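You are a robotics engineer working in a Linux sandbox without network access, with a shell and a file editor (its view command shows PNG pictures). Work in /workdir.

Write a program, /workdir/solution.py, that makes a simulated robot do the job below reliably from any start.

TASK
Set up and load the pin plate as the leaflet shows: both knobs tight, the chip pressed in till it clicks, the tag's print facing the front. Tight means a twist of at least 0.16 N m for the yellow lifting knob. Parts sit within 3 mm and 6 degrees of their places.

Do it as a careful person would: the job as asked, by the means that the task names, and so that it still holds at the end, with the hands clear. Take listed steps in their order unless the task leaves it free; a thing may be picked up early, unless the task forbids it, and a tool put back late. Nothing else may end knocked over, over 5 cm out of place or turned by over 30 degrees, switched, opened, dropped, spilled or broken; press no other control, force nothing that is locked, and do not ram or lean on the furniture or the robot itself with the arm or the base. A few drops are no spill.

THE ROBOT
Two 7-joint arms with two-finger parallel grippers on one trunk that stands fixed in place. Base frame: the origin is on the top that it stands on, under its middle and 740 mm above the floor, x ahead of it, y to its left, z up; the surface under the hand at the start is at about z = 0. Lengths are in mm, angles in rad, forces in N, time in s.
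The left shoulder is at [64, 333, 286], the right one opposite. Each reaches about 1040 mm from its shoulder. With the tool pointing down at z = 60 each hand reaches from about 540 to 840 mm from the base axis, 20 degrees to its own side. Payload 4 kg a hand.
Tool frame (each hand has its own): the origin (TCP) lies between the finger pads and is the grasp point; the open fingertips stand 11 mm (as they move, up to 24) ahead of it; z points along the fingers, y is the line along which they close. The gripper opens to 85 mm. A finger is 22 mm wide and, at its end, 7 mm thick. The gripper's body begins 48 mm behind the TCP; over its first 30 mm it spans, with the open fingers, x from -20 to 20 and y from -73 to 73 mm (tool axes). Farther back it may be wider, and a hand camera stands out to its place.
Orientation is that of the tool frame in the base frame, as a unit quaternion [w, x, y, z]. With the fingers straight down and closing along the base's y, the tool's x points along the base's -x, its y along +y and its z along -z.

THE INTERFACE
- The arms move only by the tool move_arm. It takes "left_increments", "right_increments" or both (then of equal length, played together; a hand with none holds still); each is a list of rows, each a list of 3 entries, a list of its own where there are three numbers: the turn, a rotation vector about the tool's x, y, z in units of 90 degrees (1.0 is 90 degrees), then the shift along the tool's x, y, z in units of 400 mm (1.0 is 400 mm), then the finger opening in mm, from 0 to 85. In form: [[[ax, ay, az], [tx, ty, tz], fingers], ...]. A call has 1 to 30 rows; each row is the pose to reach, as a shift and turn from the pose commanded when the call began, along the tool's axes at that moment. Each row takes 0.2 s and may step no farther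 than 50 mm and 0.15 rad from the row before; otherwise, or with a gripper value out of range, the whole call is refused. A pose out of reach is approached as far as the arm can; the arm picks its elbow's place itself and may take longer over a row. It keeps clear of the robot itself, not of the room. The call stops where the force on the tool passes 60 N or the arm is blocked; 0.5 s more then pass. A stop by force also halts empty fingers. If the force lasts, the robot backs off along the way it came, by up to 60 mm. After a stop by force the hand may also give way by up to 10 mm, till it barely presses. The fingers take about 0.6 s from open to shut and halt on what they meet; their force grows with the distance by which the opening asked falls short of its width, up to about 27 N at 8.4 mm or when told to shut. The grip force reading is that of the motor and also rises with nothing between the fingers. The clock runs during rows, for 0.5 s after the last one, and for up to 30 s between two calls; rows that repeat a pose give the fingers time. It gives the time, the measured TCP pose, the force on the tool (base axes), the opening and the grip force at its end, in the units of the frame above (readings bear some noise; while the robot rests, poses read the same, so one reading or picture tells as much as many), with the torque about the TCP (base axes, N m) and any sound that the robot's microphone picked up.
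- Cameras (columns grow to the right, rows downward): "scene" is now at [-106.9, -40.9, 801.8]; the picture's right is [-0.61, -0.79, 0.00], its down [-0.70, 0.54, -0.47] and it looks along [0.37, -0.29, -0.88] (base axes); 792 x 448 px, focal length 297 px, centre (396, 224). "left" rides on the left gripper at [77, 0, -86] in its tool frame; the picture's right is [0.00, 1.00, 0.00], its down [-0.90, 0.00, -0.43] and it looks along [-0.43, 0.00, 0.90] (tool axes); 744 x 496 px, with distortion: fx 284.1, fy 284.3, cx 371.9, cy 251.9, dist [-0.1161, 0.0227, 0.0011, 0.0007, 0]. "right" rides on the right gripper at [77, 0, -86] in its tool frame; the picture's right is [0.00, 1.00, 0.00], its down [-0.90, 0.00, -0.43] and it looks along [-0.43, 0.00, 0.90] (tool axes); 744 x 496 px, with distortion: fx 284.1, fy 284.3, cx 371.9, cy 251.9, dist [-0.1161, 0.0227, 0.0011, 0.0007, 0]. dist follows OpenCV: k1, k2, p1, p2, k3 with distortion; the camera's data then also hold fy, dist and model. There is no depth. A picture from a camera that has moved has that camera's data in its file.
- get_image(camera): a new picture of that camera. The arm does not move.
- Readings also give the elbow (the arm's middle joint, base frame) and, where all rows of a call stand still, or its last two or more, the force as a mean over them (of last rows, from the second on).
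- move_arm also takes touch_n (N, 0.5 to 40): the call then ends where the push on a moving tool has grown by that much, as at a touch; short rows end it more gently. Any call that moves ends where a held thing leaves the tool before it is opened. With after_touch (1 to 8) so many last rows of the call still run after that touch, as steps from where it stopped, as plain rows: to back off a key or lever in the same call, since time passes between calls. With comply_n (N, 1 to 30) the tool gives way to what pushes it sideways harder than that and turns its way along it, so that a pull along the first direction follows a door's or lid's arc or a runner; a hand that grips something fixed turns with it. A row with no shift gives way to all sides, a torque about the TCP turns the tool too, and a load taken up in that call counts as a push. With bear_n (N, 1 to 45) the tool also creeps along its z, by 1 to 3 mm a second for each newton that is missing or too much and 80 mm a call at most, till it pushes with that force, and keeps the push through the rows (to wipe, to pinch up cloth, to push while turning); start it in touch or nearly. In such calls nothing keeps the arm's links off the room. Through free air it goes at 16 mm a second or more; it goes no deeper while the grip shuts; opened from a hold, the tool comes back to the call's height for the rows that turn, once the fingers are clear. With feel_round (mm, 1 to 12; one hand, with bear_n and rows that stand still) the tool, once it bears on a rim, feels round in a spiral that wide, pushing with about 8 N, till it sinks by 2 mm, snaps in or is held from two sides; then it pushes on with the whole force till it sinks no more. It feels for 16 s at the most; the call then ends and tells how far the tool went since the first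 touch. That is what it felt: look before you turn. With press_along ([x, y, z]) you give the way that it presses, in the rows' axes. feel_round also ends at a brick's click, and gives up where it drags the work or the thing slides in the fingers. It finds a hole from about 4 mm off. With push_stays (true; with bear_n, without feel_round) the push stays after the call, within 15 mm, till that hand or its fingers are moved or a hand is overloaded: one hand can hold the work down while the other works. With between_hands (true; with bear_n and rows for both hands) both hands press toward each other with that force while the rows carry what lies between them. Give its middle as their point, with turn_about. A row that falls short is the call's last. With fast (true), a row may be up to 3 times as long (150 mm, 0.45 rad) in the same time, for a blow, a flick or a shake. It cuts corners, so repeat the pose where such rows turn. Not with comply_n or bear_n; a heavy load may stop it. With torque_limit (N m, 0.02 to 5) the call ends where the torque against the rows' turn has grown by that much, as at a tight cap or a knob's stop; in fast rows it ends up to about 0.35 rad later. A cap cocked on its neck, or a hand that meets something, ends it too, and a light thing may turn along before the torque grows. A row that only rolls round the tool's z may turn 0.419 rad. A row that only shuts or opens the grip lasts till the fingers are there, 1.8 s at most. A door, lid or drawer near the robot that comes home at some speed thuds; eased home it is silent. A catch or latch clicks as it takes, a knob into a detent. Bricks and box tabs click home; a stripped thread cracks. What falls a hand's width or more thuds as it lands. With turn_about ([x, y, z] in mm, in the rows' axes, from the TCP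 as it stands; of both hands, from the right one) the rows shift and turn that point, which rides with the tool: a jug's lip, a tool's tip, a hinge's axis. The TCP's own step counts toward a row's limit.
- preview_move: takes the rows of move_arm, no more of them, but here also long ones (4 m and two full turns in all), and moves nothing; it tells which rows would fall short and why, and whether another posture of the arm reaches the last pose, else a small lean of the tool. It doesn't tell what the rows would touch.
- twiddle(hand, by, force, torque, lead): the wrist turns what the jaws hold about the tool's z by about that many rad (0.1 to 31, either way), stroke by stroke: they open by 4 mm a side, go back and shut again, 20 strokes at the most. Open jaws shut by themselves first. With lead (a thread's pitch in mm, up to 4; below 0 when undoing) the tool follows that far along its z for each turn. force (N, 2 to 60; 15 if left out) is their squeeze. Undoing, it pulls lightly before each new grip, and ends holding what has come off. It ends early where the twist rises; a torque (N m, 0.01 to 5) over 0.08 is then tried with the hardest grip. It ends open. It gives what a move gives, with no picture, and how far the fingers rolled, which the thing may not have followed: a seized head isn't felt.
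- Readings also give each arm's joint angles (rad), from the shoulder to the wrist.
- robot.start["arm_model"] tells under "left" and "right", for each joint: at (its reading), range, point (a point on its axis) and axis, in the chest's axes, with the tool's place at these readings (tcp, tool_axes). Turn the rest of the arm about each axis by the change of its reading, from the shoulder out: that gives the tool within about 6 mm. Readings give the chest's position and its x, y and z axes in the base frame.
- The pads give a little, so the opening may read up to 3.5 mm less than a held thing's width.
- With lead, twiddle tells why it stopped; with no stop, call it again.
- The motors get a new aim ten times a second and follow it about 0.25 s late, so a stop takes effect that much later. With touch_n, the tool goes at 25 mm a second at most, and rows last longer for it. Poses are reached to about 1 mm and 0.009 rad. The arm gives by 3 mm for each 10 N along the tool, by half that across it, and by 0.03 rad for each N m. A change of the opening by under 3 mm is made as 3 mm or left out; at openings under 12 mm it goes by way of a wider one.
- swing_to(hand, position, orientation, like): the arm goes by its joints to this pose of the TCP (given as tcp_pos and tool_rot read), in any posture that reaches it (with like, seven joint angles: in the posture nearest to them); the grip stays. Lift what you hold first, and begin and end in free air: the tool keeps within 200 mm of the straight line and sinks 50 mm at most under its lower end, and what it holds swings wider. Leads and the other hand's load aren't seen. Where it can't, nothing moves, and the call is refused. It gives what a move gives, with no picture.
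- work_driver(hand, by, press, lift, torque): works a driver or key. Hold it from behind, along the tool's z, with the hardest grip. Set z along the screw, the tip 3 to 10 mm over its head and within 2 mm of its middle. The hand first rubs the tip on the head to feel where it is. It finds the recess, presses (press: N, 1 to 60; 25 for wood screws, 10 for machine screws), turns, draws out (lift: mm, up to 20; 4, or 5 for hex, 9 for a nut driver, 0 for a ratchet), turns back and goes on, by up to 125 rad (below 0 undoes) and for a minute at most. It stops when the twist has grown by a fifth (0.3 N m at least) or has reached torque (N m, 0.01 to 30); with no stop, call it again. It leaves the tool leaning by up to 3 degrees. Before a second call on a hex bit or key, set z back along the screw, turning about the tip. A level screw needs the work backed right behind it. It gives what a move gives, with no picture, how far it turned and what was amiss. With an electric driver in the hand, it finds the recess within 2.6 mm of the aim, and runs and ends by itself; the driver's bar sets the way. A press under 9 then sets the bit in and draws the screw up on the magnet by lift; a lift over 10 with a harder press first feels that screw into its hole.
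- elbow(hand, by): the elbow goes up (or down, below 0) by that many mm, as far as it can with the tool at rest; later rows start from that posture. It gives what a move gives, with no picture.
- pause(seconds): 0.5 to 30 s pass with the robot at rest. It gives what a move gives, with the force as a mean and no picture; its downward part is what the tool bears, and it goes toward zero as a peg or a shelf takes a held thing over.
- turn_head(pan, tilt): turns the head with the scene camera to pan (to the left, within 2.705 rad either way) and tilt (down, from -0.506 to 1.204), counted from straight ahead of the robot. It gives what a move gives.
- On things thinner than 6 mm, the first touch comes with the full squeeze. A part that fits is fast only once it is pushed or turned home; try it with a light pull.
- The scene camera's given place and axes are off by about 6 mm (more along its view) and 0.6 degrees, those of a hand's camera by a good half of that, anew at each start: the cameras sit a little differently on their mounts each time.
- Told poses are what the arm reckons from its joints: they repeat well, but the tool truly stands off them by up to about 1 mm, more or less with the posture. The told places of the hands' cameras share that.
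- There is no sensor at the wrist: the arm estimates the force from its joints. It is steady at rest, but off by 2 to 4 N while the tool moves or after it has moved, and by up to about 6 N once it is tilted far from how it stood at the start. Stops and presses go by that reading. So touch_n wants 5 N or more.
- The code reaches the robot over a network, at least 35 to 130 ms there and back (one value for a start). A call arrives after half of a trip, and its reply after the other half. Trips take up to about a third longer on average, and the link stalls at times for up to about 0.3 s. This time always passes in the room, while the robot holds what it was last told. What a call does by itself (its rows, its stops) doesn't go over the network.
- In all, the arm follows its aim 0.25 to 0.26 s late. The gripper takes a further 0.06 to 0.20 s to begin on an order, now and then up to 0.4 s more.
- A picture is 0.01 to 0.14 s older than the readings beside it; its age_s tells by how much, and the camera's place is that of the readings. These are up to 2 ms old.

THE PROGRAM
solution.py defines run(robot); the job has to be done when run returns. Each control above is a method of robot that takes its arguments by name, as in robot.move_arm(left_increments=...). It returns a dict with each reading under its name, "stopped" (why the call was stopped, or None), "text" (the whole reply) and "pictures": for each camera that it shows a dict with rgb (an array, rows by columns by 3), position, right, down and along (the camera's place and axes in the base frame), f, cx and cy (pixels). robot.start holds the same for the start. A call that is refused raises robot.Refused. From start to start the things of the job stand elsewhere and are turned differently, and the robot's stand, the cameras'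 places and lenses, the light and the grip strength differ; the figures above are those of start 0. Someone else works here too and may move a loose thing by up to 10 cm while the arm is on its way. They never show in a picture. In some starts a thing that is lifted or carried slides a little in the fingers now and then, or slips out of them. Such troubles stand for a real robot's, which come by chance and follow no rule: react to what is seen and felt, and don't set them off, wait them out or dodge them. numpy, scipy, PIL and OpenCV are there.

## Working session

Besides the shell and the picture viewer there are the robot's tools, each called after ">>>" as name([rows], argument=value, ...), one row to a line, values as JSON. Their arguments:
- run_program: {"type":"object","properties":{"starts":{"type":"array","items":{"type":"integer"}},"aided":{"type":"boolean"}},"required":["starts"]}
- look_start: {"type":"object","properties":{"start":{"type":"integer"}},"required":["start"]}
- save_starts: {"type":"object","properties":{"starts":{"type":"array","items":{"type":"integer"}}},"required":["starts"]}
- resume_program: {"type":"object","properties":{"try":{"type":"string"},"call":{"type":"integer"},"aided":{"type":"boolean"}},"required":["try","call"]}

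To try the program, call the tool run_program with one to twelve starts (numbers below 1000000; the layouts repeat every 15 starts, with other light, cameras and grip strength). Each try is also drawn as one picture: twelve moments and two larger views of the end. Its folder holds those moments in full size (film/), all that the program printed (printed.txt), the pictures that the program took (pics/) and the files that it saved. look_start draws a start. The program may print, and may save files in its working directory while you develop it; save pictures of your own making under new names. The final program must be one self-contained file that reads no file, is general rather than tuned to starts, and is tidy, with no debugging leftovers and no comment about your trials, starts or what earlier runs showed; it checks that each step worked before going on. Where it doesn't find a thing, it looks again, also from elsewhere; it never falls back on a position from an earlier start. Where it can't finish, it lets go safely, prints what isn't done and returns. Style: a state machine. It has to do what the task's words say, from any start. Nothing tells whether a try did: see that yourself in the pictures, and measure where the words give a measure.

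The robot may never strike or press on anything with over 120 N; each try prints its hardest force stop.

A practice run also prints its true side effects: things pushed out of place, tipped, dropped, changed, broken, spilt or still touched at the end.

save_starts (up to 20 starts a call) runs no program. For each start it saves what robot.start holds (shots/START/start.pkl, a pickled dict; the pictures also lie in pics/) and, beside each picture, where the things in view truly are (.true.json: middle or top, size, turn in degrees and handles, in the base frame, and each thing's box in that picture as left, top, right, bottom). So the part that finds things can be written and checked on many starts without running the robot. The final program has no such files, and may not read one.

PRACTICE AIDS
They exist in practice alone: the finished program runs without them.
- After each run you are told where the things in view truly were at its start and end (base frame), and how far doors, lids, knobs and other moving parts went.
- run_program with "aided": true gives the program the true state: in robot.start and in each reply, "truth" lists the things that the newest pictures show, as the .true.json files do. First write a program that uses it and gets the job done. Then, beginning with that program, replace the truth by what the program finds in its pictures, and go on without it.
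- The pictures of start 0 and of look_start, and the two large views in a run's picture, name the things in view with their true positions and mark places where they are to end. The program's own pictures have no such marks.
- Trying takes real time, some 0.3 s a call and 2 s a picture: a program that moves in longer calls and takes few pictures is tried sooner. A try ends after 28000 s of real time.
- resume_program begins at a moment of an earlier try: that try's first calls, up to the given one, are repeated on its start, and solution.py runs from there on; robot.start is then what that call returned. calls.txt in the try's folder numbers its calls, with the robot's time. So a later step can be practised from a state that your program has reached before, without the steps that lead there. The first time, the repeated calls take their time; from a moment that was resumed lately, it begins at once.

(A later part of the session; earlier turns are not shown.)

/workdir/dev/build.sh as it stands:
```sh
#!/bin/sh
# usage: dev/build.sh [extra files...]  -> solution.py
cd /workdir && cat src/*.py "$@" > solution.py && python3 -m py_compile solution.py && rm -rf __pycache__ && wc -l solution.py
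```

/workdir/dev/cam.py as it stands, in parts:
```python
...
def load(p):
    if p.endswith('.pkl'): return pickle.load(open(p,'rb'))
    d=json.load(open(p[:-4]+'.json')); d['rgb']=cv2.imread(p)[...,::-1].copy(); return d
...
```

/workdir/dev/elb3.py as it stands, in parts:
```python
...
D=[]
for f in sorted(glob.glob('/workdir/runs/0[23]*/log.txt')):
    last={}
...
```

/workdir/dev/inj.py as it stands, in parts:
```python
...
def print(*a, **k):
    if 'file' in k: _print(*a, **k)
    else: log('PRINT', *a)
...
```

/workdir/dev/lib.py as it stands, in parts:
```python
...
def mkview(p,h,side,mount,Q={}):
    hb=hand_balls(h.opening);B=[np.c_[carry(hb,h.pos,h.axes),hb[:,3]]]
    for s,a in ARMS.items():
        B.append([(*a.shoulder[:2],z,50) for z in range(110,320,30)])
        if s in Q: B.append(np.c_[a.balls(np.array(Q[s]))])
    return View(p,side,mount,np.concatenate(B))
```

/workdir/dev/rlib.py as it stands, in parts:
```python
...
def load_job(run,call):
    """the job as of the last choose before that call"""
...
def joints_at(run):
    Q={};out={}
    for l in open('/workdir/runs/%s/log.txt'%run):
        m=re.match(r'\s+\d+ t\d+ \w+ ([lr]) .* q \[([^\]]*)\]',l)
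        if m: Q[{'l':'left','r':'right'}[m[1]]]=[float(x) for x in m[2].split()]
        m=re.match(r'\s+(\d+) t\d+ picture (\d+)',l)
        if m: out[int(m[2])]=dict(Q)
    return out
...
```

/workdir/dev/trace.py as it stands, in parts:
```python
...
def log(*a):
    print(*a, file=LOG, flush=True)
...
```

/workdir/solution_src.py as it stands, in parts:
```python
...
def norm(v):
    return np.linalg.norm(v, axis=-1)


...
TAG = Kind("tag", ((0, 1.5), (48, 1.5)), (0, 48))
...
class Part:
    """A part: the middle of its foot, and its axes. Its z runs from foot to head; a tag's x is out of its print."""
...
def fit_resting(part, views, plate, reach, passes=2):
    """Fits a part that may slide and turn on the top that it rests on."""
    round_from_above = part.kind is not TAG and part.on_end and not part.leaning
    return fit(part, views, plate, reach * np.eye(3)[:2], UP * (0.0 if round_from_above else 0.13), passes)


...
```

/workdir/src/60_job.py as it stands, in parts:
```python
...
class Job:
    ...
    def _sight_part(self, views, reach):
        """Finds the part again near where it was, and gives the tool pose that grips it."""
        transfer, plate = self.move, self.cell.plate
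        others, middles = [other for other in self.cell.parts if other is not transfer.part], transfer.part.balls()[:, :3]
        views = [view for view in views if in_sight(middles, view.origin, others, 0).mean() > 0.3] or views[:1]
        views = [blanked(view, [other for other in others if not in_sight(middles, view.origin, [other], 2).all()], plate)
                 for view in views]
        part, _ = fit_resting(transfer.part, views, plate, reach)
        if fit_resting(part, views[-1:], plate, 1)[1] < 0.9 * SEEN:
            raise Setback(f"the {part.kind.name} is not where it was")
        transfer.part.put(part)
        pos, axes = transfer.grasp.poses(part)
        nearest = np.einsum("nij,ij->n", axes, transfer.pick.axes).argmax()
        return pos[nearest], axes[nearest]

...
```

View /workdir/pics/t93.png

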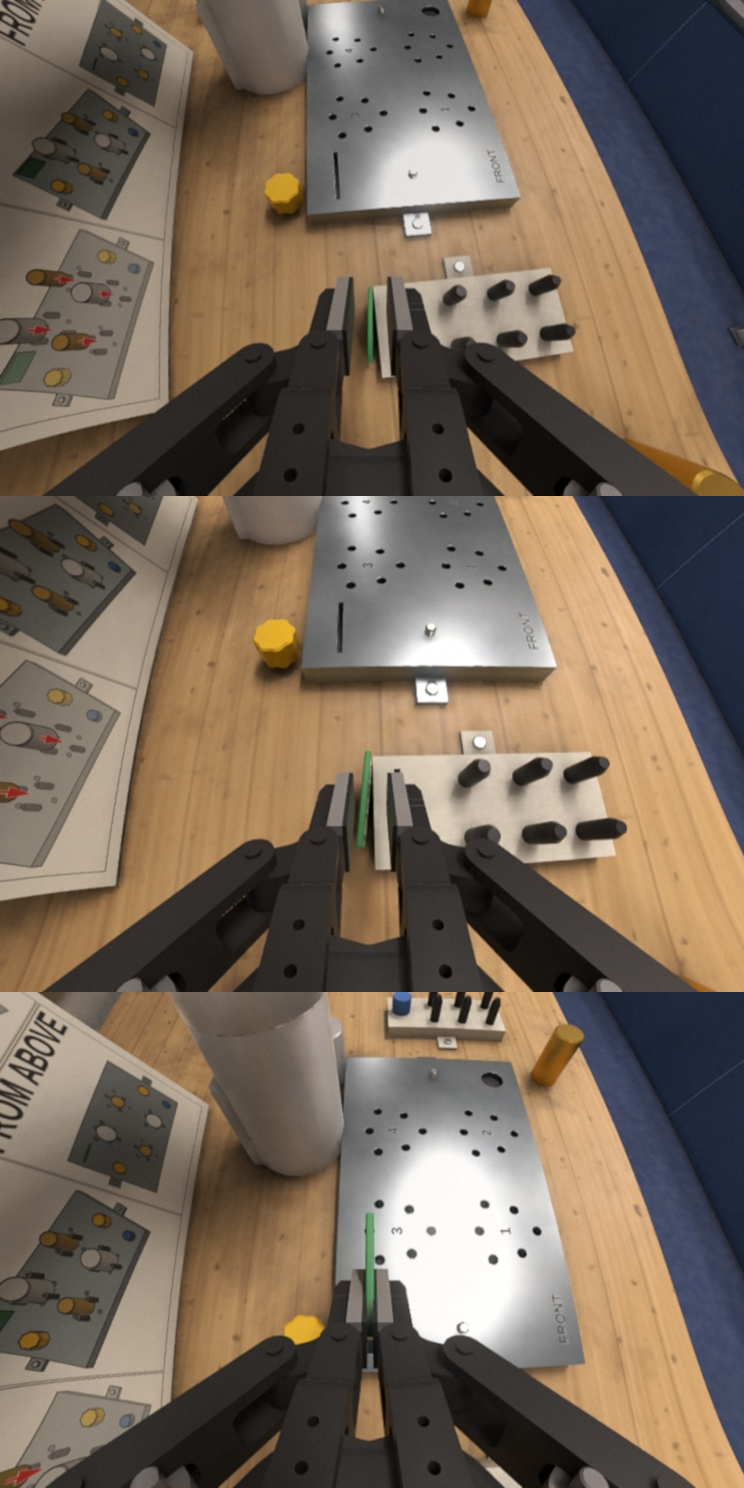

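```bash
cd /workdir; for f in runs/0[234]*_start*/log.txt; do awk -v f=$f '/^FETCH/{t=($2=="tag" && $0 !~ /\]L->/); hdr=$0} t && /sighted/{print f, substr(hdr,7,40), $0}' $f; done | sed -E 's/runs\///; s/\/log.txt//; s/\[\(.*//' | cut -c1-170 | tail -130
```

```text
035_start74 tag [ 168.7 -650.2   27.1]->[ 131.2 -511   sighted [ 169.12 -649.26   27.11] moved [0.4  0.93 0.  ] score 0.63 []
035_start74 tag [ 168.7 -650.2   27.1]->[ 131.2 -511   sighted [ 169.08 -649.74   27.11] moved [-0.05 -0.48  0.  ] score 0.65 []
037_start100 tag [ 169.1 -651.3   26.7]->[ 131.3 -513   sighted [ 168.71 -649.98   26.69] moved [-0.43  1.34  0.  ] score 0.59 
037_start100 tag [ 169.1 -651.3   26.7]->[ 131.3 -513   sighted [ 168.88 -650.49   26.69] moved [ 0.17 -0.51  0.  ] score 0.65 
037_start78 tag [ 169.6 -648.6   26.9]->[ 131.7 -510   sighted [ 169.12 -648.62   26.89] moved [-0.47 -0.03  0.  ] score 0.62 []
037_start78 tag [ 169.6 -648.6   26.9]->[ 131.7 -510   sighted [ 169.24 -648.56   26.89] moved [0.11 0.06 0.  ] score 0.67 []
037_start80 tag [ 170.5 -648.9   26.7]->[ 132.5 -510   sighted [ 170.29 -648.75   26.7 ] moved [-0.16  0.2   0.  ] score 0.62 
037_start80 tag [ 170.5 -648.9   26.7]->[ 132.5 -510   sighted [ 170.25 -648.59   26.7 ] moved [-0.04  0.16  0.  ] score 0.67 
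037_start84 tag [ 169.4 -749.4   26.9]->[ 131.5 -611   sighted [ 168.8  -749.62   26.86] moved [-0.63 -0.18  0.  ] score 0.57 []
037_start84 tag [ 169.4 -749.4   26.9]->[ 131.5 -611   sighted [ 168.8  -749.6    26.86] moved [-0.    0.02  0.  ] score 0.64 []
037_start85 tag [ 170.8 -649.7   26.9]->[ 132.7 -511   sighted [ 170.92 -649.62   26.9 ] moved [0.14 0.13 0.  ] score 0.57 []
037_start85 tag [ 170.8 -649.7   26.9]->[ 132.7 -511   sighted [ 170.85 -649.04   26.9 ] moved [-0.07  0.58  0.  ] score 0.61 []
037_start91 tag [ 169.5 -700.7   27.1]->[ 131.6 -562   sighted [ 168.9  -700.83   27.07] moved [-0.59 -0.08  0.  ] score 0.58 []
037_start91 tag [ 169.5 -700.7   27.1]->[ 131.6 -562   sighted [ 169.02 -700.3    27.07] moved [0.11 0.53 0.  ] score 0.66 []
038_start100 tag [ 130.9 -511.2   36.4]->[ 131.3 -513   sighted [ 130.32 -509.39   36.38] moved [-0.6   1.82  0.  ] score 0.60 
038_start100 tag [ 130.9 -511.2   36.4]->[ 131.3 -513   sighted [ 130.54 -509.2    36.38] moved [0.22 0.19 0.  ] score 0.56 
042_start120 tag [ 169.  -650.2   26.5]->[ 131.1 -512   sighted [ 168.81 -650.22   26.51] moved [-0.16  0.03  0.  ] score 0.61 []
042_start120 tag [ 169.  -650.2   26.5]->[ 131.1 -512   sighted [ 168.77 -650.19   26.51] moved [-0.04  0.03  0.  ] score 0.66 []
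042_start120 tag [ 138.2 -540.9   43.5]->[ 131.1 -512   sighted [ 137.9  -539.46   43.51] moved [-0.3   1.44  0.  ] score 0.59 
042_start120 tag [ 138.2 -540.9   43.5]->[ 131.1 -512   sighted [ 138.   -539.42   43.51] moved [0.1  0.04 0.  ] score 0.65 
042_start120 tag [ 137.  -541.3   43.5]->[ 131.1 -512   sighted [ 137.22 -541.83   43.51] moved [ 0.19 -0.5   0.  ] score 0.65 
042_start120 tag [ 137.  -541.3   43.5]->[ 131.1 -512   sighted [ 137.29 -541.72   43.51] moved [0.08 0.11 0.  ] score 0.69 
042_start45 tag [ 171.2 -649.8   27.1]->[ 133.2 -511   sighted [ 171.17 -649.31   27.09] moved [-0.04  0.53  0.  ] score 0.58 []
042_start45 tag [ 171.2 -649.8   27.1]->[ 133.2 -511   sighted [ 171.22 -649.9    27.09] moved [ 0.06 -0.59  0.  ] score 0.65 []
042_start45 tag [ 147.4 -665.7   24.1]->[ 133.2 -511   sighted [ 147.18 -664.99   24.09] moved [-0.26  0.71  0.  ] score 0.63 []
042_start45 tag [ 147.4 -665.7   24.1]->[ 133.2 -511   sighted [ 147.06 -664.97   24.09] moved [-0.12  0.02  0.  ] score 0.69 
042_start45 tag [ 137.7 -539.9   44.1]U->[ 356.  -42   sighted [ 138.13 -540.22   44.09] moved [ 0.41 -0.32  0.  ] score 0.51 
042_start45 tag [ 137.7 -539.9   44.1]U->[ 356.  -42   sighted [ 138.02 -540.15   44.09] moved [-0.11  0.07  0.  ] score 0.54 
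042_start45 tag [ 133.5 -511.7   31.1]U->[ 356.  -43   sighted [ 134.03 -511.58   31.09] moved [0.56 0.09 0.  ] score 0.67 
042_start45 tag [ 133.5 -511.7   31.1]U->[ 356.  -43   sighted [ 133.43 -511.17   31.09] moved [-0.6   0.41  0.  ] score 0.76 
042_start45 tag [ 131.4 -514.7   35.9]U->[ 356.  -43   sighted [ 131.69 -514.9    35.94] moved [ 0.32 -0.15  0.  ] score 0.45 
042_start45 tag [ 131.4 -514.7   35.9]U->[ 356.  -43   sighted [ 131.58 -514.98   35.94] moved [-0.11 -0.08  0.  ] score 0.44 
042_start45 tag [ 133.  -511.8   31.1]U->[ 356.  -43   sighted [ 133.95 -512.36   31.09] moved [ 0.98 -0.55  0.  ] score 0.67 
042_start45 tag [ 133.  -511.8   31.1]U->[ 356.  -43   sighted [ 133.27 -511.84   31.09] moved [-0.68  0.52  0.  ] score 0.76 
042_start45 tag [ 131.6 -513.7   35.1]U->[ 356.  -43   sighted [ 131.76 -514.07   35.12] moved [ 0.16 -0.33  0.  ] score 0.45 
042_start45 tag [ 131.6 -513.7   35.1]U->[ 356.  -43   sighted [ 132.02 -514.08   35.12] moved [ 0.26 -0.01  0.  ] score 0.46 
042_start45 tag [ 134.1 -511.5   35.1]U->[ 356.  -43   sighted [ 141.82 -511.08   35.12] moved [7.75 0.42 0.  ] score 0.54 
042_start45 tag [ 134.1 -511.5   35.1]U->[ 356.  -43   sighted [ 141.82 -511.08   35.12] moved [0. 0. 0.] score 0.19 
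042_start45 tag [ 133.5 -511.8   31.1]U->[ 356.  -43   sighted [ 132.98 -512.17   31.09] moved [-0.52 -0.41  0.  ] score 0.46 
042_start45 tag [ 133.5 -511.8   31.1]U->[ 356.  -43   sighted [ 133.89 -512.26   31.09] moved [ 0.91 -0.09  0.  ] score 0.47 
042_start45 tag [ 133.5 -511.4   31.1]U->[ 356.  -43   sighted [ 134.06 -511.45   31.09] moved [ 0.54 -0.04  0.  ] score 0.67 
042_start45 tag [ 133.5 -511.4   31.1]U->[ 356.  -43   sighted [ 133.45 -511.16   31.09] moved [-0.62  0.3   0.  ] score 0.76 
042_start45 tag [ 131.6 -514.4   35.6]U->[ 356.  -43   sighted [ 131.94 -514.66   35.61] moved [ 0.34 -0.25  0.  ] score 0.45 
042_start45 tag [ 131.6 -514.4   35.6]U->[ 356.  -43   sighted [ 131.76 -514.88   35.61] moved [-0.18 -0.22  0.  ] score 0.46 
042_start47 tag [ 170.8 -649.    27.3]->[ 132.7 -511   sighted [ 170.88 -649.     27.31] moved [ 0.08 -0.03  0.  ] score 0.60 []
042_start47 tag [ 170.8 -649.    27.3]->[ 132.7 -511   sighted [ 170.81 -648.5    27.31] moved [-0.07  0.49  0.  ] score 0.67 []
042_start47 tag [ 171.  -649.1   33.5]->[ 132.7 -511   sighted [ 170.68 -648.64   33.48] moved [-0.28  0.47  0.  ] score 0.64 []
042_start47 tag [ 171.  -649.1   33.5]->[ 132.7 -511   sighted [ 170.68 -648.69   33.48] moved [ 0.01 -0.05  0.  ] score 0.60 []
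042_start47 tag [ 170.9 -729.4   24.3]U->[ 356.  -30   sighted [ 170.84 -729.49   24.31] moved [-0.09 -0.08  0.  ] score 0.58 []
042_start47 tag [ 170.9 -729.4   24.3]U->[ 356.  -30   sighted [ 170.95 -729.84   24.31] moved [ 0.11 -0.35  0.  ] score 0.65 []
042_start47 tag [ 170.5 -648.3   27.3]->[ 132.7 -511   sighted [ 170.25 -648.4    27.31] moved [-0.29 -0.07  0.  ] score 0.61 []
042_start47 tag [ 170.5 -648.3   27.3]->[ 132.7 -511   sighted [ 170.34 -648.82   27.31] moved [ 0.09 -0.42  0.  ] score 0.64 []
042_start50 tag [ 170.2 -648.9   26.8]->[ 132.3 -510   sighted [ 170.42 -647.33   26.83] moved [0.24 1.59 0.  ] score 0.60 []
042_start50 tag [ 170.2 -648.9   26.8]->[ 132.3 -510   sighted [ 170.31 -648.65   26.83] moved [-0.11 -1.32  0.  ] score 0.63 []
042_start55 tag [ 168.4 -649.5   26.7]->[ 130.6 -511   sighted [ 168.44 -649.39   26.69] moved [0.03 0.1  0.  ] score 0.58 []
042_start55 tag [ 168.4 -649.5   26.7]->[ 130.6 -511   sighted [ 168.41 -649.39   26.69] moved [-0.03  0.01  0.  ] score 0.66 []
042_start55 tag [ 151.8 -761.3   23.7]->[ 130.6 -511   sighted [ 151.77 -761.02   23.69] moved [-0.    0.29  0.  ] score 0.64 []
042_start55 tag [ 151.8 -761.3   23.7]->[ 130.6 -511   sighted [ 151.62 -760.97   23.69] moved [-0.16  0.05  0.  ] score 0.66 []
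042_start55 tag [ 142.5 -617.5   23.7]->[ 130.6 -511   sighted [ 142.62 -617.64   23.69] moved [ 0.15 -0.13  0.  ] score 0.61 []
042_start55 tag [ 142.5 -617.5   23.7]->[ 130.6 -511   sighted [ 142.58 -617.78   23.69] moved [-0.05 -0.13  0.  ] score 0.63 
042_start56 tag [ 169.3 -650.6   26.6]->[ 131.4 -512   sighted [ 169.   -650.56   26.62] moved [-0.32  0.    0.  ] score 0.60 []
042_start56 tag [ 169.3 -650.6   26.6]->[ 131.4 -512   sighted [ 168.83 -650.08   26.62] moved [-0.18  0.48  0.  ] score 0.66 []
042_start56 tag [ 147.9 -691.8   23.6]->[ 131.4 -512   sighted [ 148.14 -690.14   23.62] moved [0.21 1.62 0.  ] score 0.67 []
042_start56 tag [ 147.9 -691.8   23.6]->[ 131.4 -512   sighted [ 148.13 -690.76   23.62] moved [-0.01 -0.63  0.  ] score 0.69 []
042_start56 tag [ 169.  -650.8   26.6]->[ 131.4 -512   sighted [ 169.07 -649.44   26.62] moved [0.05 1.33 0.  ] score 0.63 []
042_start56 tag [ 169.  -650.8   26.6]->[ 131.4 -512   sighted [ 169.02 -650.58   26.62] moved [-0.06 -1.14  0.  ] score 0.65 []
042_start57 tag [ 169.1 -649.6   26.8]->[ 131.2 -511   sighted [ 168.64 -649.55   26.81] moved [-0.47  0.05  0.  ] score 0.59 []
042_start57 tag [ 169.1 -649.6   26.8]->[ 131.2 -511   sighted [ 168.48 -649.51   26.81] moved [-0.15  0.04  0.  ] score 0.63 []
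042_start57 tag [ 126.  -501.2   43.8]->[ 131.2 -511   sighted [ 125.33 -499.77   43.81] moved [-0.71  1.43  0.  ] score 0.55 
042_start57 tag [ 126.  -501.2   43.8]->[ 131.2 -511   sighted [ 125.39 -499.8    43.81] moved [ 0.05 -0.03  0.  ] score 0.57 
042_start57 tag [ 141.3 -519.3   43.8]->[ 131.2 -511   sighted [ 141.03 -518.91   43.81] moved [-0.28  0.37  0.  ] score 0.57 []
042_start57 tag [ 141.3 -519.3   43.8]->[ 131.2 -511   sighted [ 140.99 -518.94   43.81] moved [-0.04 -0.04  0.  ] score 0.58 
042_start59 tag [ 169.8 -649.1   26.8]->[ 131.8 -511   sighted [ 169.76 -648.92   26.82] moved [-0.09  0.2   0.  ] score 0.58 []
042_start59 tag [ 169.8 -649.1   26.8]->[ 131.8 -511   sighted [ 169.81 -648.9    26.82] moved [0.06 0.01 0.  ] score 0.65 []
042_start59 tag [ 169.8 -649.1   26.8]->[ 131.8 -511   sighted [ 170.43 -648.98   26.82] moved [0.58 0.13 0.  ] score 0.59 []
042_start59 tag [ 169.8 -649.1   26.8]->[ 131.8 -511   sighted [ 170.57 -649.14   26.82] moved [ 0.14 -0.16  0.  ] score 0.64 []
042_start59 tag [ 170.2 -649.3   26.8]->[ 131.8 -511   sighted [ 170.04 -649.1    26.82] moved [-0.2   0.18  0.  ] score 0.57 []
042_start59 tag [ 170.2 -649.3   26.8]->[ 131.8 -511   sighted [ 170.15 -649.06   26.82] moved [0.11 0.03 0.  ] score 0.65 []
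042_start63 tag [ 169.  -650.3   26.7]->[ 131.2 -512   sighted [ 168.77 -650.88   26.68] moved [-0.25 -0.61  0.  ] score 0.61 []
042_start63 tag [ 169.  -650.3   26.7]->[ 131.2 -512   sighted [ 168.81 -650.81   26.68] moved [0.03 0.06 0.  ] score 0.68 []
042_start69 tag [ 170.3 -748.6   27.1]->[ 132.2 -610   sighted [ 169.98 -748.63   27.05] moved [-0.34  0.01  0.  ] score 0.58 []
042_start69 tag [ 170.3 -748.6   27.1]->[ 132.2 -610   sighted [ 169.71 -748.59   27.05] moved [-0.26  0.03  0.  ] score 0.63 []
042_start69 tag [ 170.3 -748.6   27.1]->[ 132.2 -610   sighted [ 169.49 -747.8    27.05] moved [-0.83  0.83  0.  ] score 0.62 []
042_start69 tag [ 170.3 -748.6   27.1]->[ 132.2 -610   sighted [ 169.55 -747.76   27.05] moved [0.06 0.04 0.  ] score 0.67 []
042_start69 tag [ 151.  -685.1   24.1]->[ 132.2 -610   sighted [ 151.12 -686.32   24.05] moved [ 0.08 -1.17  0.  ] score 0.58 
042_start69 tag [ 151.  -685.1   24.1]->[ 132.2 -610   sighted [ 151.09 -686.21   24.05] moved [-0.03  0.11  0.  ] score 0.64 
043_start120 tag [ 169.  -650.2   26.7]->[ 131.1 -512   sighted [ 168.88 -650.27   26.67] moved [-0.08 -0.09  0.  ] score 0.60 []
043_start120 tag [ 169.  -650.2   26.7]->[ 131.1 -512   sighted [ 169.   -649.75   26.67] moved [0.11 0.52 0.  ] score 0.66 []
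043_start38 tag [ 170.2 -749.7   26.7]->[ 132.2 -611   sighted [ 170.14 -749.6    26.72] moved [-0.11  0.12  0.  ] score 0.58 []
043_start38 tag [ 170.2 -749.7   26.7]->[ 132.2 -611   sighted [ 169.88 -749.61   26.72] moved [-0.25 -0.01  0.  ] score 0.63 []
043_start38 tag [ 170.2 -749.7   26.7]->[ 132.2 -611   sighted [ 169.99 -748.42   26.72] moved [-0.25  1.3   0.  ] score 0.62 []
043_start38 tag [ 170.2 -749.7   26.7]->[ 132.2 -611   sighted [ 170.08 -748.46   26.72] moved [ 0.09 -0.04  0.  ] score 0.66 []
043_start38 tag [ 142.6 -681.9   23.5]->[178.  -62.    sighted [ 143.   -681.95   23.54] moved [ 0.45 -0.08  0.  ] score 0.56 
043_start38 tag [ 142.6 -681.9   23.5]->[178.  -62.    sighted [ 142.65 -681.76   23.54] moved [-0.35  0.18  0.  ] score 0.59 
043_start41 tag [ 170.2 -648.6   26.9]->[ 132.1 -510   sighted [ 169.71 -648.51   26.9 ] moved [-0.52  0.12  0.  ] score 0.60 []
043_start41 tag [ 170.2 -648.6   26.9]->[ 132.1 -510   sighted [ 169.77 -648.44   26.9 ] moved [0.06 0.07 0.  ] score 0.67 []
043_start41 tag [ 139.  -538.1   43.9]->[ 132.1 -510   sighted [ 138.77 -536.64   43.9 ] moved [-0.26  1.43  0.  ] score 0.60 
043_start41 tag [ 139.  -538.1   43.9]->[ 132.1 -510   sighted [ 138.79 -536.67   43.9 ] moved [ 0.02 -0.04  0.  ] score 0.68 
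043_start41 tag [ 126.2 -503.9   43.9]->[ 132.1 -510   sighted [ 130.76 -501.68   43.9 ] moved [4.57 2.26 0.  ] score 0.63 
043_start41 tag [ 126.2 -503.9   43.9]->[ 132.1 -510   sighted [ 131.2  -499.61   43.9 ] moved [0.44 2.06 0.  ] score 0.62 
043_start45 tag [ 171.2 -649.9   26.8]->[ 133.2 -511   sighted [ 171.02 -649.33   26.85] moved [-0.17  0.55  0.  ] score 0.59 []
043_start45 tag [ 171.2 -649.9   26.8]->[ 133.2 -511   sighted [ 171.04 -649.34   26.85] moved [ 0.02 -0.01  0.  ] score 0.65 []
043_start45 tag [ 171.2 -649.9   26.8]->[ 133.2 -511   sighted [ 171.04 -649.65   26.85] moved [-0.15  0.22  0.  ] score 0.60 []
043_start45 tag [ 171.2 -649.9   26.8]->[ 133.2 -511   sighted [ 170.99 -649.8    26.85] moved [-0.05 -0.15  0.  ] score 0.56 
043_start47 tag [ 170.8 -649.    27.3]->[ 132.7 -511   sighted [ 170.95 -649.05   27.32] moved [ 0.16 -0.07  0.  ] score 0.59 []
043_start47 tag [ 170.8 -649.    27.3]->[ 132.7 -511   sighted [ 170.86 -648.99   27.32] moved [-0.09  0.07  0.  ] score 0.66 []
043_start47 tag [ 159.1 -576.1   24.3]->[ 132.7 -511   sighted [ 159.06 -575.85   24.32] moved [-0.04  0.22  0.  ] score 0.63 
043_start47 tag [ 159.1 -576.1   24.3]->[ 132.7 -511   sighted [ 158.96 -575.75   24.32] moved [-0.11  0.1   0.  ] score 0.70 
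043_start47 tag [ 170.8 -649.    27.3]->[ 132.7 -511   sighted [ 170.72 -649.57   27.32] moved [-0.06 -0.59  0.  ] score 0.63 []
043_start47 tag [ 170.8 -649.    27.3]->[ 132.7 -511   sighted [ 170.72 -649.52   27.32] moved [-0.01  0.05  0.  ] score 0.68 []
043_start52 tag [ 170.  -650.8   26.7]->[ 132.3 -512   sighted [ 169.82 -650.88   26.75] moved [-0.18 -0.07  0.  ] score 0.58 []
043_start52 tag [ 170.  -650.8   26.7]->[ 132.3 -512   sighted [ 169.74 -650.88   26.75] moved [-0.08 -0.    0.  ] score 0.65 []
043_start52 tag [ 144.3 -648.9   23.7]->[ 132.3 -512   sighted [ 148.32 -647.94   23.75] moved [4.   0.91 0.  ] score 0.57 []
043_start52 tag [ 144.3 -648.9   23.7]->[ 132.3 -512   sighted [ 150.01 -646.39   23.75] moved [1.7  1.55 0.  ] score 0.53 []
043_start52 tag [ 150.1 -647.3   23.7]->[ 132.3 -512   sighted [ 152.32 -654.55   23.75] moved [ 2.26 -7.21  0.  ] score 0.69 []
043_start52 tag [ 150.1 -647.3   23.7]->[ 132.3 -512   sighted [ 152.85 -656.8    23.75] moved [ 0.53 -2.24  0.  ] score 0.69 []
043_start56 tag [ 169.3 -650.5   26.7]->[ 131.4 -512   sighted [ 169.2  -650.51   26.69] moved [-0.13  0.03  0.  ] score 0.60 []
043_start56 tag [ 169.3 -650.5   26.7]->[ 131.4 -512   sighted [ 169.2  -650.45   26.69] moved [0.   0.06 0.  ] score 0.66 []
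043_start56 tag [ 169.3 -650.5   26.7]U->[ 104.  -60   sighted [ 167.9  -651.26   26.69] moved [-1.43 -0.72  0.  ] score 0.62 
043_start56 tag [ 169.3 -650.5   26.7]U->[ 104.  -60   sighted [ 167.91 -651.23   26.69] moved [0.01 0.03 0.  ] score 0.60 []
043_start56 tag [ 169.3 -650.5   26.7]->[ 131.4 -512   sighted [ 168.99 -650.73   26.69] moved [-0.33 -0.19  0.  ] score 0.59 []
043_start56 tag [ 169.3 -650.5   26.7]->[ 131.4 -512   sighted [ 168.89 -651.26   26.69] moved [-0.11 -0.53  0.  ] score 0.59 []
043_start56 tag [ 169.3 -650.5   26.7]->[ 131.4 -512   sighted [ 169.15 -651.04   26.69] moved [-0.18 -0.51  0.  ] score 0.63 []
043_start56 tag [ 169.3 -650.5   26.7]->[ 131.4 -512   sighted [ 169.13 -650.97   26.69] moved [-0.02  0.08  0.  ] score 0.66 []
043_start59 tag [ 169.9 -649.2   26.6]->[ 131.8 -511   sighted [ 170.04 -649.3    26.62] moved [ 0.14 -0.05  0.  ] score 0.59 []
043_start59 tag [ 169.9 -649.2   26.6]->[ 131.8 -511   sighted [ 170.04 -648.77   26.62] moved [-0.01  0.53  0.  ] score 0.66 []
043_start59 tag [ 155.7 -581.1   23.6]->[ 131.8 -511   sighted [ 156.25 -581.88   23.62] moved [ 0.53 -0.83  0.  ] score 0.64 
043_start59 tag [ 155.7 -581.1   23.6]->[ 131.8 -511   sighted [ 156.61 -581.82   23.62] moved [0.37 0.07 0.  ] score 0.65 
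043_start59 tag [ 138.4 -540.9   43.6]->[ 131.8 -511   sighted [ 138.19 -538.88   43.62] moved [-0.22  2.06  0.  ] score 0.55 
043_start59 tag [ 138.4 -540.9   43.6]->[ 131.8 -511   sighted [ 138.32 -539.45   43.62] moved [ 0.13 -0.58  0.  ] score 0.66 
```

```bash
cd /workdir; cat dev/lib.py; cat > dev/t94.py <<'EOF'
# replay the two looks at standing tags with different reaches
exec(open('/workdir/dev/rlib.py').read())
import os
np.set_printoptions(precision=1,suppress=True)
for f in sorted(glob.glob('/workdir/runs/04[23]_start*/log.txt')):
    run=f.split('/')[-2];L=open(f).read().split('\n')
    for i,l in enumerate(L):
        if not l.startswith('FETCH tag') or ']L->' in l: continue
        ids=[];call=None
        for m in L[i+1:]:
            if m[0]!=' ': break
            k=re.match(r'\s+(\d+) t\d+ picture (\d+)',m)
            if k: ids.append(int(k[2]));call=call or int(k[1])
        if len(ids)<2: continue
        J=load_job(run,call);c=J.cell;tag=next(p for p in c.parts if p.kind is TAG)
        JQ=joints_at(run);V=[];tr=None
        for n in ids:
            s,p,h,t=pickle.load(open('/workdir/runs/%s/p%03d.pkl'%(run,n),'rb'));V.append(mkview(p,h,s,c.mounts[s],JQ[n]))
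        for n in ids[::-1]+list(range(ids[0]-1,max(ids[0]-12,-1),-1)):
            t=pickle.load(open('/workdir/runs/%s/p%03d.pkl'%(run,n),'rb'))[3] or [];t=t['things'] if isinstance(t,dict) else t
            o=[o for o in t if 'tag' in o['name'] and norm(np.array(o['centre'])-tag.middle)<12]
            if o: tr=np.array(o[0]['centre']);break
        out=[]
        for k in (1,0.4):
            p=Part(TAG,tag.foot.copy(),tag.frame.copy())
            p,_=fit_resting(p,V[:1],c.plate,7*k);p,_=fit_resting(p,V,c.plate,3*k)
            out.append('%s s%.2f'%((p.middle-tag.middle)[:2],fit_resting(p,V[-1:],c.plate,1)[1]))
        print(run,tag.middle,*out,'true',None if tr is None else (tr-tag.middle)[:2],flush=True)
EOF
OPENBLAS_NUM_THREADS=1 python3 dev/t94.py
```

```text
import glob,pickle,sys,time,types
exec(compile(''.join(open(f).read() for f in sorted(glob.glob('/workdir/src/*.py'))),'/workdir/solution_src.py','exec'))
open('/workdir/solution_src.py','w').write(''.join(open(f).read() for f in sorted(glob.glob('/workdir/src/*.py'))))
np.set_printoptions(precision=2,suppress=True,linewidth=200)
def shots(n):
    return pickle.load(open(glob.glob('/workdir/runs/00[78]_start%d/shots.pkl'%(n+15))[0],'rb'))
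def save(f,im): cv2.imwrite('/workdir/pics/'+f,np.clip(im,0,255).astype(np.uint8)[...,::-1] if im.ndim==3 else np.clip(im,0,255).astype(np.uint8))
def tile(ims,cols):
    h=max(i.shape[0] for i in ims);w=max(i.shape[1] for i in ims)
    W=np.zeros((h*((len(ims)+cols-1)//cols),w*cols,3),np.float32)
    for k,i in enumerate(ims):
        if i.ndim==2: i=np.dstack([i]*3)
        W[k//cols*h:k//cols*h+i.shape[0],k%cols*w:k%cols*w+i.shape[1]]=i
    return W
_ST=pickle.load(open('/workdir/shots/0/start.pkl','rb'));ARMS={s:Arm(_ST,s) for s in SIDES}
def mkview(p,h,side,mount,Q={}):
    hb=hand_balls(h.opening);B=[np.c_[carry(hb,h.pos,h.axes),hb[:,3]]]
    for s,a in ARMS.items():
        B.append([(*a.shoulder[:2],z,50) for z in range(110,320,30)])
        if s in Q: B.append(np.c_[a.balls(np.array(Q[s]))])
    return View(p,side,mount,np.concatenate(B))
042_start120 [ 169.  -650.2   26.5] [-0.2  0.1] s0.66 [-0.2  0.1] s0.66 true [1.  0.2]
042_start120 [ 138.2 -540.9   43.5] [-0.2  1.5] s0.65 [-0.2  1.5] s0.65 true [ 0.8 -0.1]
042_start120 [ 137.  -541.3   43.5] [ 0.3 -0.4] s0.69 [ 0.3 -0.4] s0.69 true [1.  0.3]
042_start45 [ 171.2 -649.8   27.1] [ 0.  -0.1] s0.65 [ 0. -0.] s0.65 true [-1.2 -0.2]
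042_start45 [ 147.4 -665.7   24.1] [-0.4  0.7] s0.69 [-0.3  0.7] s0.69 true [-1.4 -0.3]
042_start45 [ 137.7 -539.9   44.1] [ 0.3 -0.3] s0.54 [ 0.3 -0.3] s0.54 true [-0.7 -0.1]
042_start45 [ 133.5 -511.7   31.1] [-0.   0.5] s0.76 [-0.   0.5] s0.76 true [-1.5 -0.3]
042_start45 [ 131.4 -514.7   35.9] [ 0.2 -0.2] s0.44 [ 0.3 -0.2] s0.44 true [-1.4 -0.3]
042_start45 [ 133.  -511.8   31.1] [ 0.3 -0. ] s0.76 [ 0.3 -0. ] s0.76 true [-1.  -0.2]
042_start45 [ 131.6 -513.7   35.1] [ 0.4 -0.3] s0.46 [ 0.4 -0.4] s0.46 true [-1.6 -0.3]
042_start45 [ 134.1 -511.5   35.1] [ 7.3 -0.6] s0.25 [0.6 1.9] s0.24 true [-2.1 -0.5]
042_start45 [ 133.5 -511.8   31.1] [ 0.4 -0.5] s0.47 [ 0.4 -0.4] s0.47 true [-1.5 -0.2]
042_start45 [ 133.5 -511.4   31.1] [-0.1  0.3] s0.76 [-0.1  0.3] s0.76 true [-1.5 -0.6]
042_start45 [ 131.6 -514.4   35.6] [ 0.2 -0.5] s0.46 [ 0.2 -0.4] s0.46 true [-1.6 -0.6]
042_start47 [ 170.8 -649.    27.3] [0.  0.5] s0.67 [0.  0.5] s0.67 true [-0.8 -1. ]
042_start47 [ 171.  -649.1   33.5] [-0.3  0.4] s0.60 [-0.3  0.4] s0.60 true None
042_start47 [ 170.9 -729.4   24.3] [ 0.  -0.4] s0.65 [ 0.  -0.5] s0.64 true [-0.9 -1.6]
042_start47 [ 170.5 -648.3   27.3] [-0.2 -0.5] s0.64 [-0.2 -0.5] s0.63 true None
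042_start50 [ 170.2 -648.9   26.8] [0.1 0.3] s0.63 [0.1 0.3] s0.63 true [-0.2 -1.1]
042_start55 [ 168.4 -649.5   26.7] [-0.   0.1] s0.66 [-0.   0.1] s0.66 true [ 1.6 -0.5]
042_start55 [ 151.8 -761.3   23.7] [-0.2  0.3] s0.66 [-0.2  0.5] s0.66 true [ 1.2 -0.7]
042_start55 [ 142.5 -617.5   23.7] [ 0.1 -0.3] s0.63 [ 0.1 -0.2] s0.63 true [ 1.5 -0.5]
042_start56 [ 169.3 -650.6   26.6] [-0.5  0.5] s0.66 [-0.5  0.4] s0.66 true [0.7 0.6]
042_start56 [ 147.9 -691.8   23.6] [0.2 1. ] s0.69 [0.2 0.6] s0.69 true [1.1 0.8]
042_start56 [ 169.  -650.8   26.6] [-0.   0.2] s0.65 [-0.   0.1] s0.65 true None
042_start57 [ 169.1 -649.6   26.8] [-0.6  0.1] s0.63 [-0.6  0.1] s0.63 true [ 0.9 -0.4]
042_start57 [ 126.  -501.2   43.8] [-0.7  1.4] s0.57 [-0.7  1.4] s0.57 true [ 1.  -0.8]
042_start57 [ 141.3 -519.3   43.8] [-0.3  0.3] s0.58 [-0.3 -0.1] s0.58 true [ 0.7 -0.7]
042_start59 [ 169.8 -649.1   26.8] [-0.   0.2] s0.65 [-0.   0.2] s0.65 true [ 0.2 -0.9]
042_start59 [ 169.8 -649.1   26.8] [ 0.7 -0. ] s0.64 [ 0.7 -0.3] s0.64 true [ 0.2 -0.9]
042_start59 [ 170.2 -649.3   26.8] [-0.1  0.2] s0.65 [-0.1  0.2] s0.65 true [-0.2 -0.7]
042_start63 [ 169.  -650.3   26.7] [-0.2 -0.5] s0.68 [-0.2 -0.5] s0.68 true [1.  0.3]
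042_start69 [ 170.3 -748.6   27.1] [-0.6  0. ] s0.63 [-0.6  0.1] s0.63 true None
042_start69 [ 170.3 -748.6   27.1] [-0.8  0.9] s0.67 [-0.8  0.8] s0.67 true None
042_start69 [ 151.  -685.1   24.1] [ 0.  -1.1] s0.64 [ 0.1 -1. ] s0.64 true [-0.  -1.9]
043_start120 [ 169.  -650.2   26.7] [0.  0.4] s0.66 [0.  0.5] s0.66 true [1.  0.2]
043_start38 [ 170.2 -749.7   26.7] [-0.4  0.1] s0.63 [-0.4  0.1] s0.62 true None
043_start38 [ 170.2 -749.7   26.7] [-0.2  1.3] s0.66 [-0.2  1.2] s0.66 true None
043_start38 [ 142.6 -681.9   23.5] [0.1 0.1] s0.59 [0.1 0.1] s0.60 true [-0.6 -0.1]
043_start41 [ 170.2 -648.6   26.9] [-0.5  0.2] s0.67 [-0.5  0.2] s0.67 true [-0.2 -1.4]
043_start41 [ 139.  -538.1   43.9] [-0.2  1.4] s0.68 [-0.2  1.4] s0.68 true [-0.  -0.9]
043_start41 [ 126.2 -503.9   43.9] [5.  4.3] s0.62 [ 0.4 -0.4] s0.61 true [-0.2 -1.1]
043_start45 [ 171.2 -649.9   26.8] [-0.1  0.5] s0.65 [-0.1  0.1] s0.65 true [-1.2 -0.1]
043_start45 [ 171.2 -649.9   26.8] [-0.2  0.1] s0.56 [-0.2  0.1] s0.56 true [-1.2 -0.1]
043_start47 [ 170.8 -649.    27.3] [ 0.1 -0. ] s0.66 [0.1 0. ] s0.66 true [-0.8 -1. ]
043_start47 [ 159.1 -576.1   24.3] [-0.1  0.3] s0.70 [-0.1  0.2] s0.70 true [-1.1 -0.9]
043_start47 [ 170.8 -649.    27.3] [-0.1 -0.5] s0.68 [-0.1 -0.6] s0.68 true [-0.8 -1. ]
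043_start52 [ 170.  -650.8   26.7] [-0.3 -0.1] s0.65 [-0.3 -0.1] s0.65 true [-0.   0.8]
043_start52 [ 144.3 -648.9   23.7] [5.7 2.5] s0.53 [0.1 1.2] s0.57 true [-0.3  0.9]
043_start52 [ 150.1 -647.3   23.7] [ 2.8 -9.5] s0.69 [ 2.8 -4.6] s0.67 true [-0.1 -0.7]
043_start56 [ 169.3 -650.5   26.7] [-0.1  0.1] s0.66 [-0.1  0.1] s0.66 true [0.7 0.5]
043_start56 [ 169.3 -650.5   26.7] [-1.5 -0.7] s0.60 [-1.5 -0.8] s0.60 true [-0.3  0.5]
043_start56 [ 169.3 -650.5   26.7] [-0.4 -0.7] s0.59 [-0.4 -0.7] s0.59 true [0.7 0.5]
043_start56 [ 169.3 -650.5   26.7] [-0.2 -0.4] s0.66 [-0.2 -0.5] s0.66 true [0.7 0.5]
043_start59 [ 169.9 -649.2   26.6] [0.1 0.5] s0.66 [0.1 0.5] s0.66 true [ 0.1 -0.8]
043_start59 [ 155.7 -581.1   23.6] [ 0.9 -0.8] s0.65 [ 0.9 -0.8] s0.65 true [ 0.3 -0.9]
043_start59 [ 138.4 -540.9   43.6] [-0.1  1.5] s0.66 [-0.1  1.5] s0.66 true [-0.4 -1.1]
```

```bash
cd /workdir; python3 - <<'EOF'
f='src/60_job.py';s=open(f).read()
old="""        part, _ = fit_resting(transfer.part, views, plate, reach)
        if fit_resting"""
new="""        # A standing tag is seen edge-on, and any edge beside it could pass for it.
        edge_on = transfer.part.kind is TAG and not transfer.part.lying
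        part, _ = fit_resting(transfer.part, views, plate, reach * (0.3 if edge_on else 1))
        if fit_resting"""
assert s.count(old)==1
open(f,'w').write(s.replace(old,new))
EOF
sed -i 's/for k in (1,0.4)/for k in (1,0.3)/' dev/t94.py; OPENBLAS_NUM_THREADS=1 python3 dev/t94.py | awk '{print}' | grep -E "start52|start41|start120|start57"; dev/build.sh; cp solution.py dev/sol_044.py; cp -r src dev/src_bak44; python3 -m pyflakes solution.py 2>&1 | head
```

```text
042_start120 [ 169.  -650.2   26.5] [-0.2  0.1] s0.66 [-0.2  0. ] s0.66 true [1.  0.2]
042_start120 [ 138.2 -540.9   43.5] [-0.2  1.5] s0.65 [-0.2  1.4] s0.65 true [ 0.8 -0.1]
042_start120 [ 137.  -541.3   43.5] [ 0.3 -0.4] s0.69 [ 0.3 -0.4] s0.69 true [1.  0.3]
042_start57 [ 169.1 -649.6   26.8] [-0.6  0.1] s0.63 [-0.6  0.1] s0.63 true [ 0.9 -0.4]
042_start57 [ 126.  -501.2   43.8] [-0.7  1.4] s0.57 [-0.7  1. ] s0.57 true [ 1.  -0.8]
042_start57 [ 141.3 -519.3   43.8] [-0.3  0.3] s0.58 [-0.3  0.2] s0.58 true [ 0.7 -0.7]
043_start120 [ 169.  -650.2   26.7] [0.  0.4] s0.66 [0.  0.4] s0.66 true [1.  0.2]
043_start41 [ 170.2 -648.6   26.9] [-0.5  0.2] s0.67 [-0.5  0.2] s0.67 true [-0.2 -1.4]
043_start41 [ 139.  -538.1   43.9] [-0.2  1.4] s0.68 [-0.2  1.4] s0.68 true [-0.  -0.9]
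043_start41 [ 126.2 -503.9   43.9] [5.  4.3] s0.62 [ 0.4 -0.4] s0.60 true [-0.2 -1.1]
043_start52 [ 170.  -650.8   26.7] [-0.3 -0.1] s0.65 [-0.2 -0.1] s0.65 true [-0.   0.8]
043_start52 [ 144.3 -648.9   23.7] [5.7 2.5] s0.53 [0.1 1.1] s0.57 true [-0.3  0.9]
043_start52 [ 150.1 -647.3   23.7] [ 2.8 -9.5] s0.69 [ 2.8 -3.5] s0.67 true [-0.1 -0.7]
2129 solution.py
python3.13: No module named pyflakes
```

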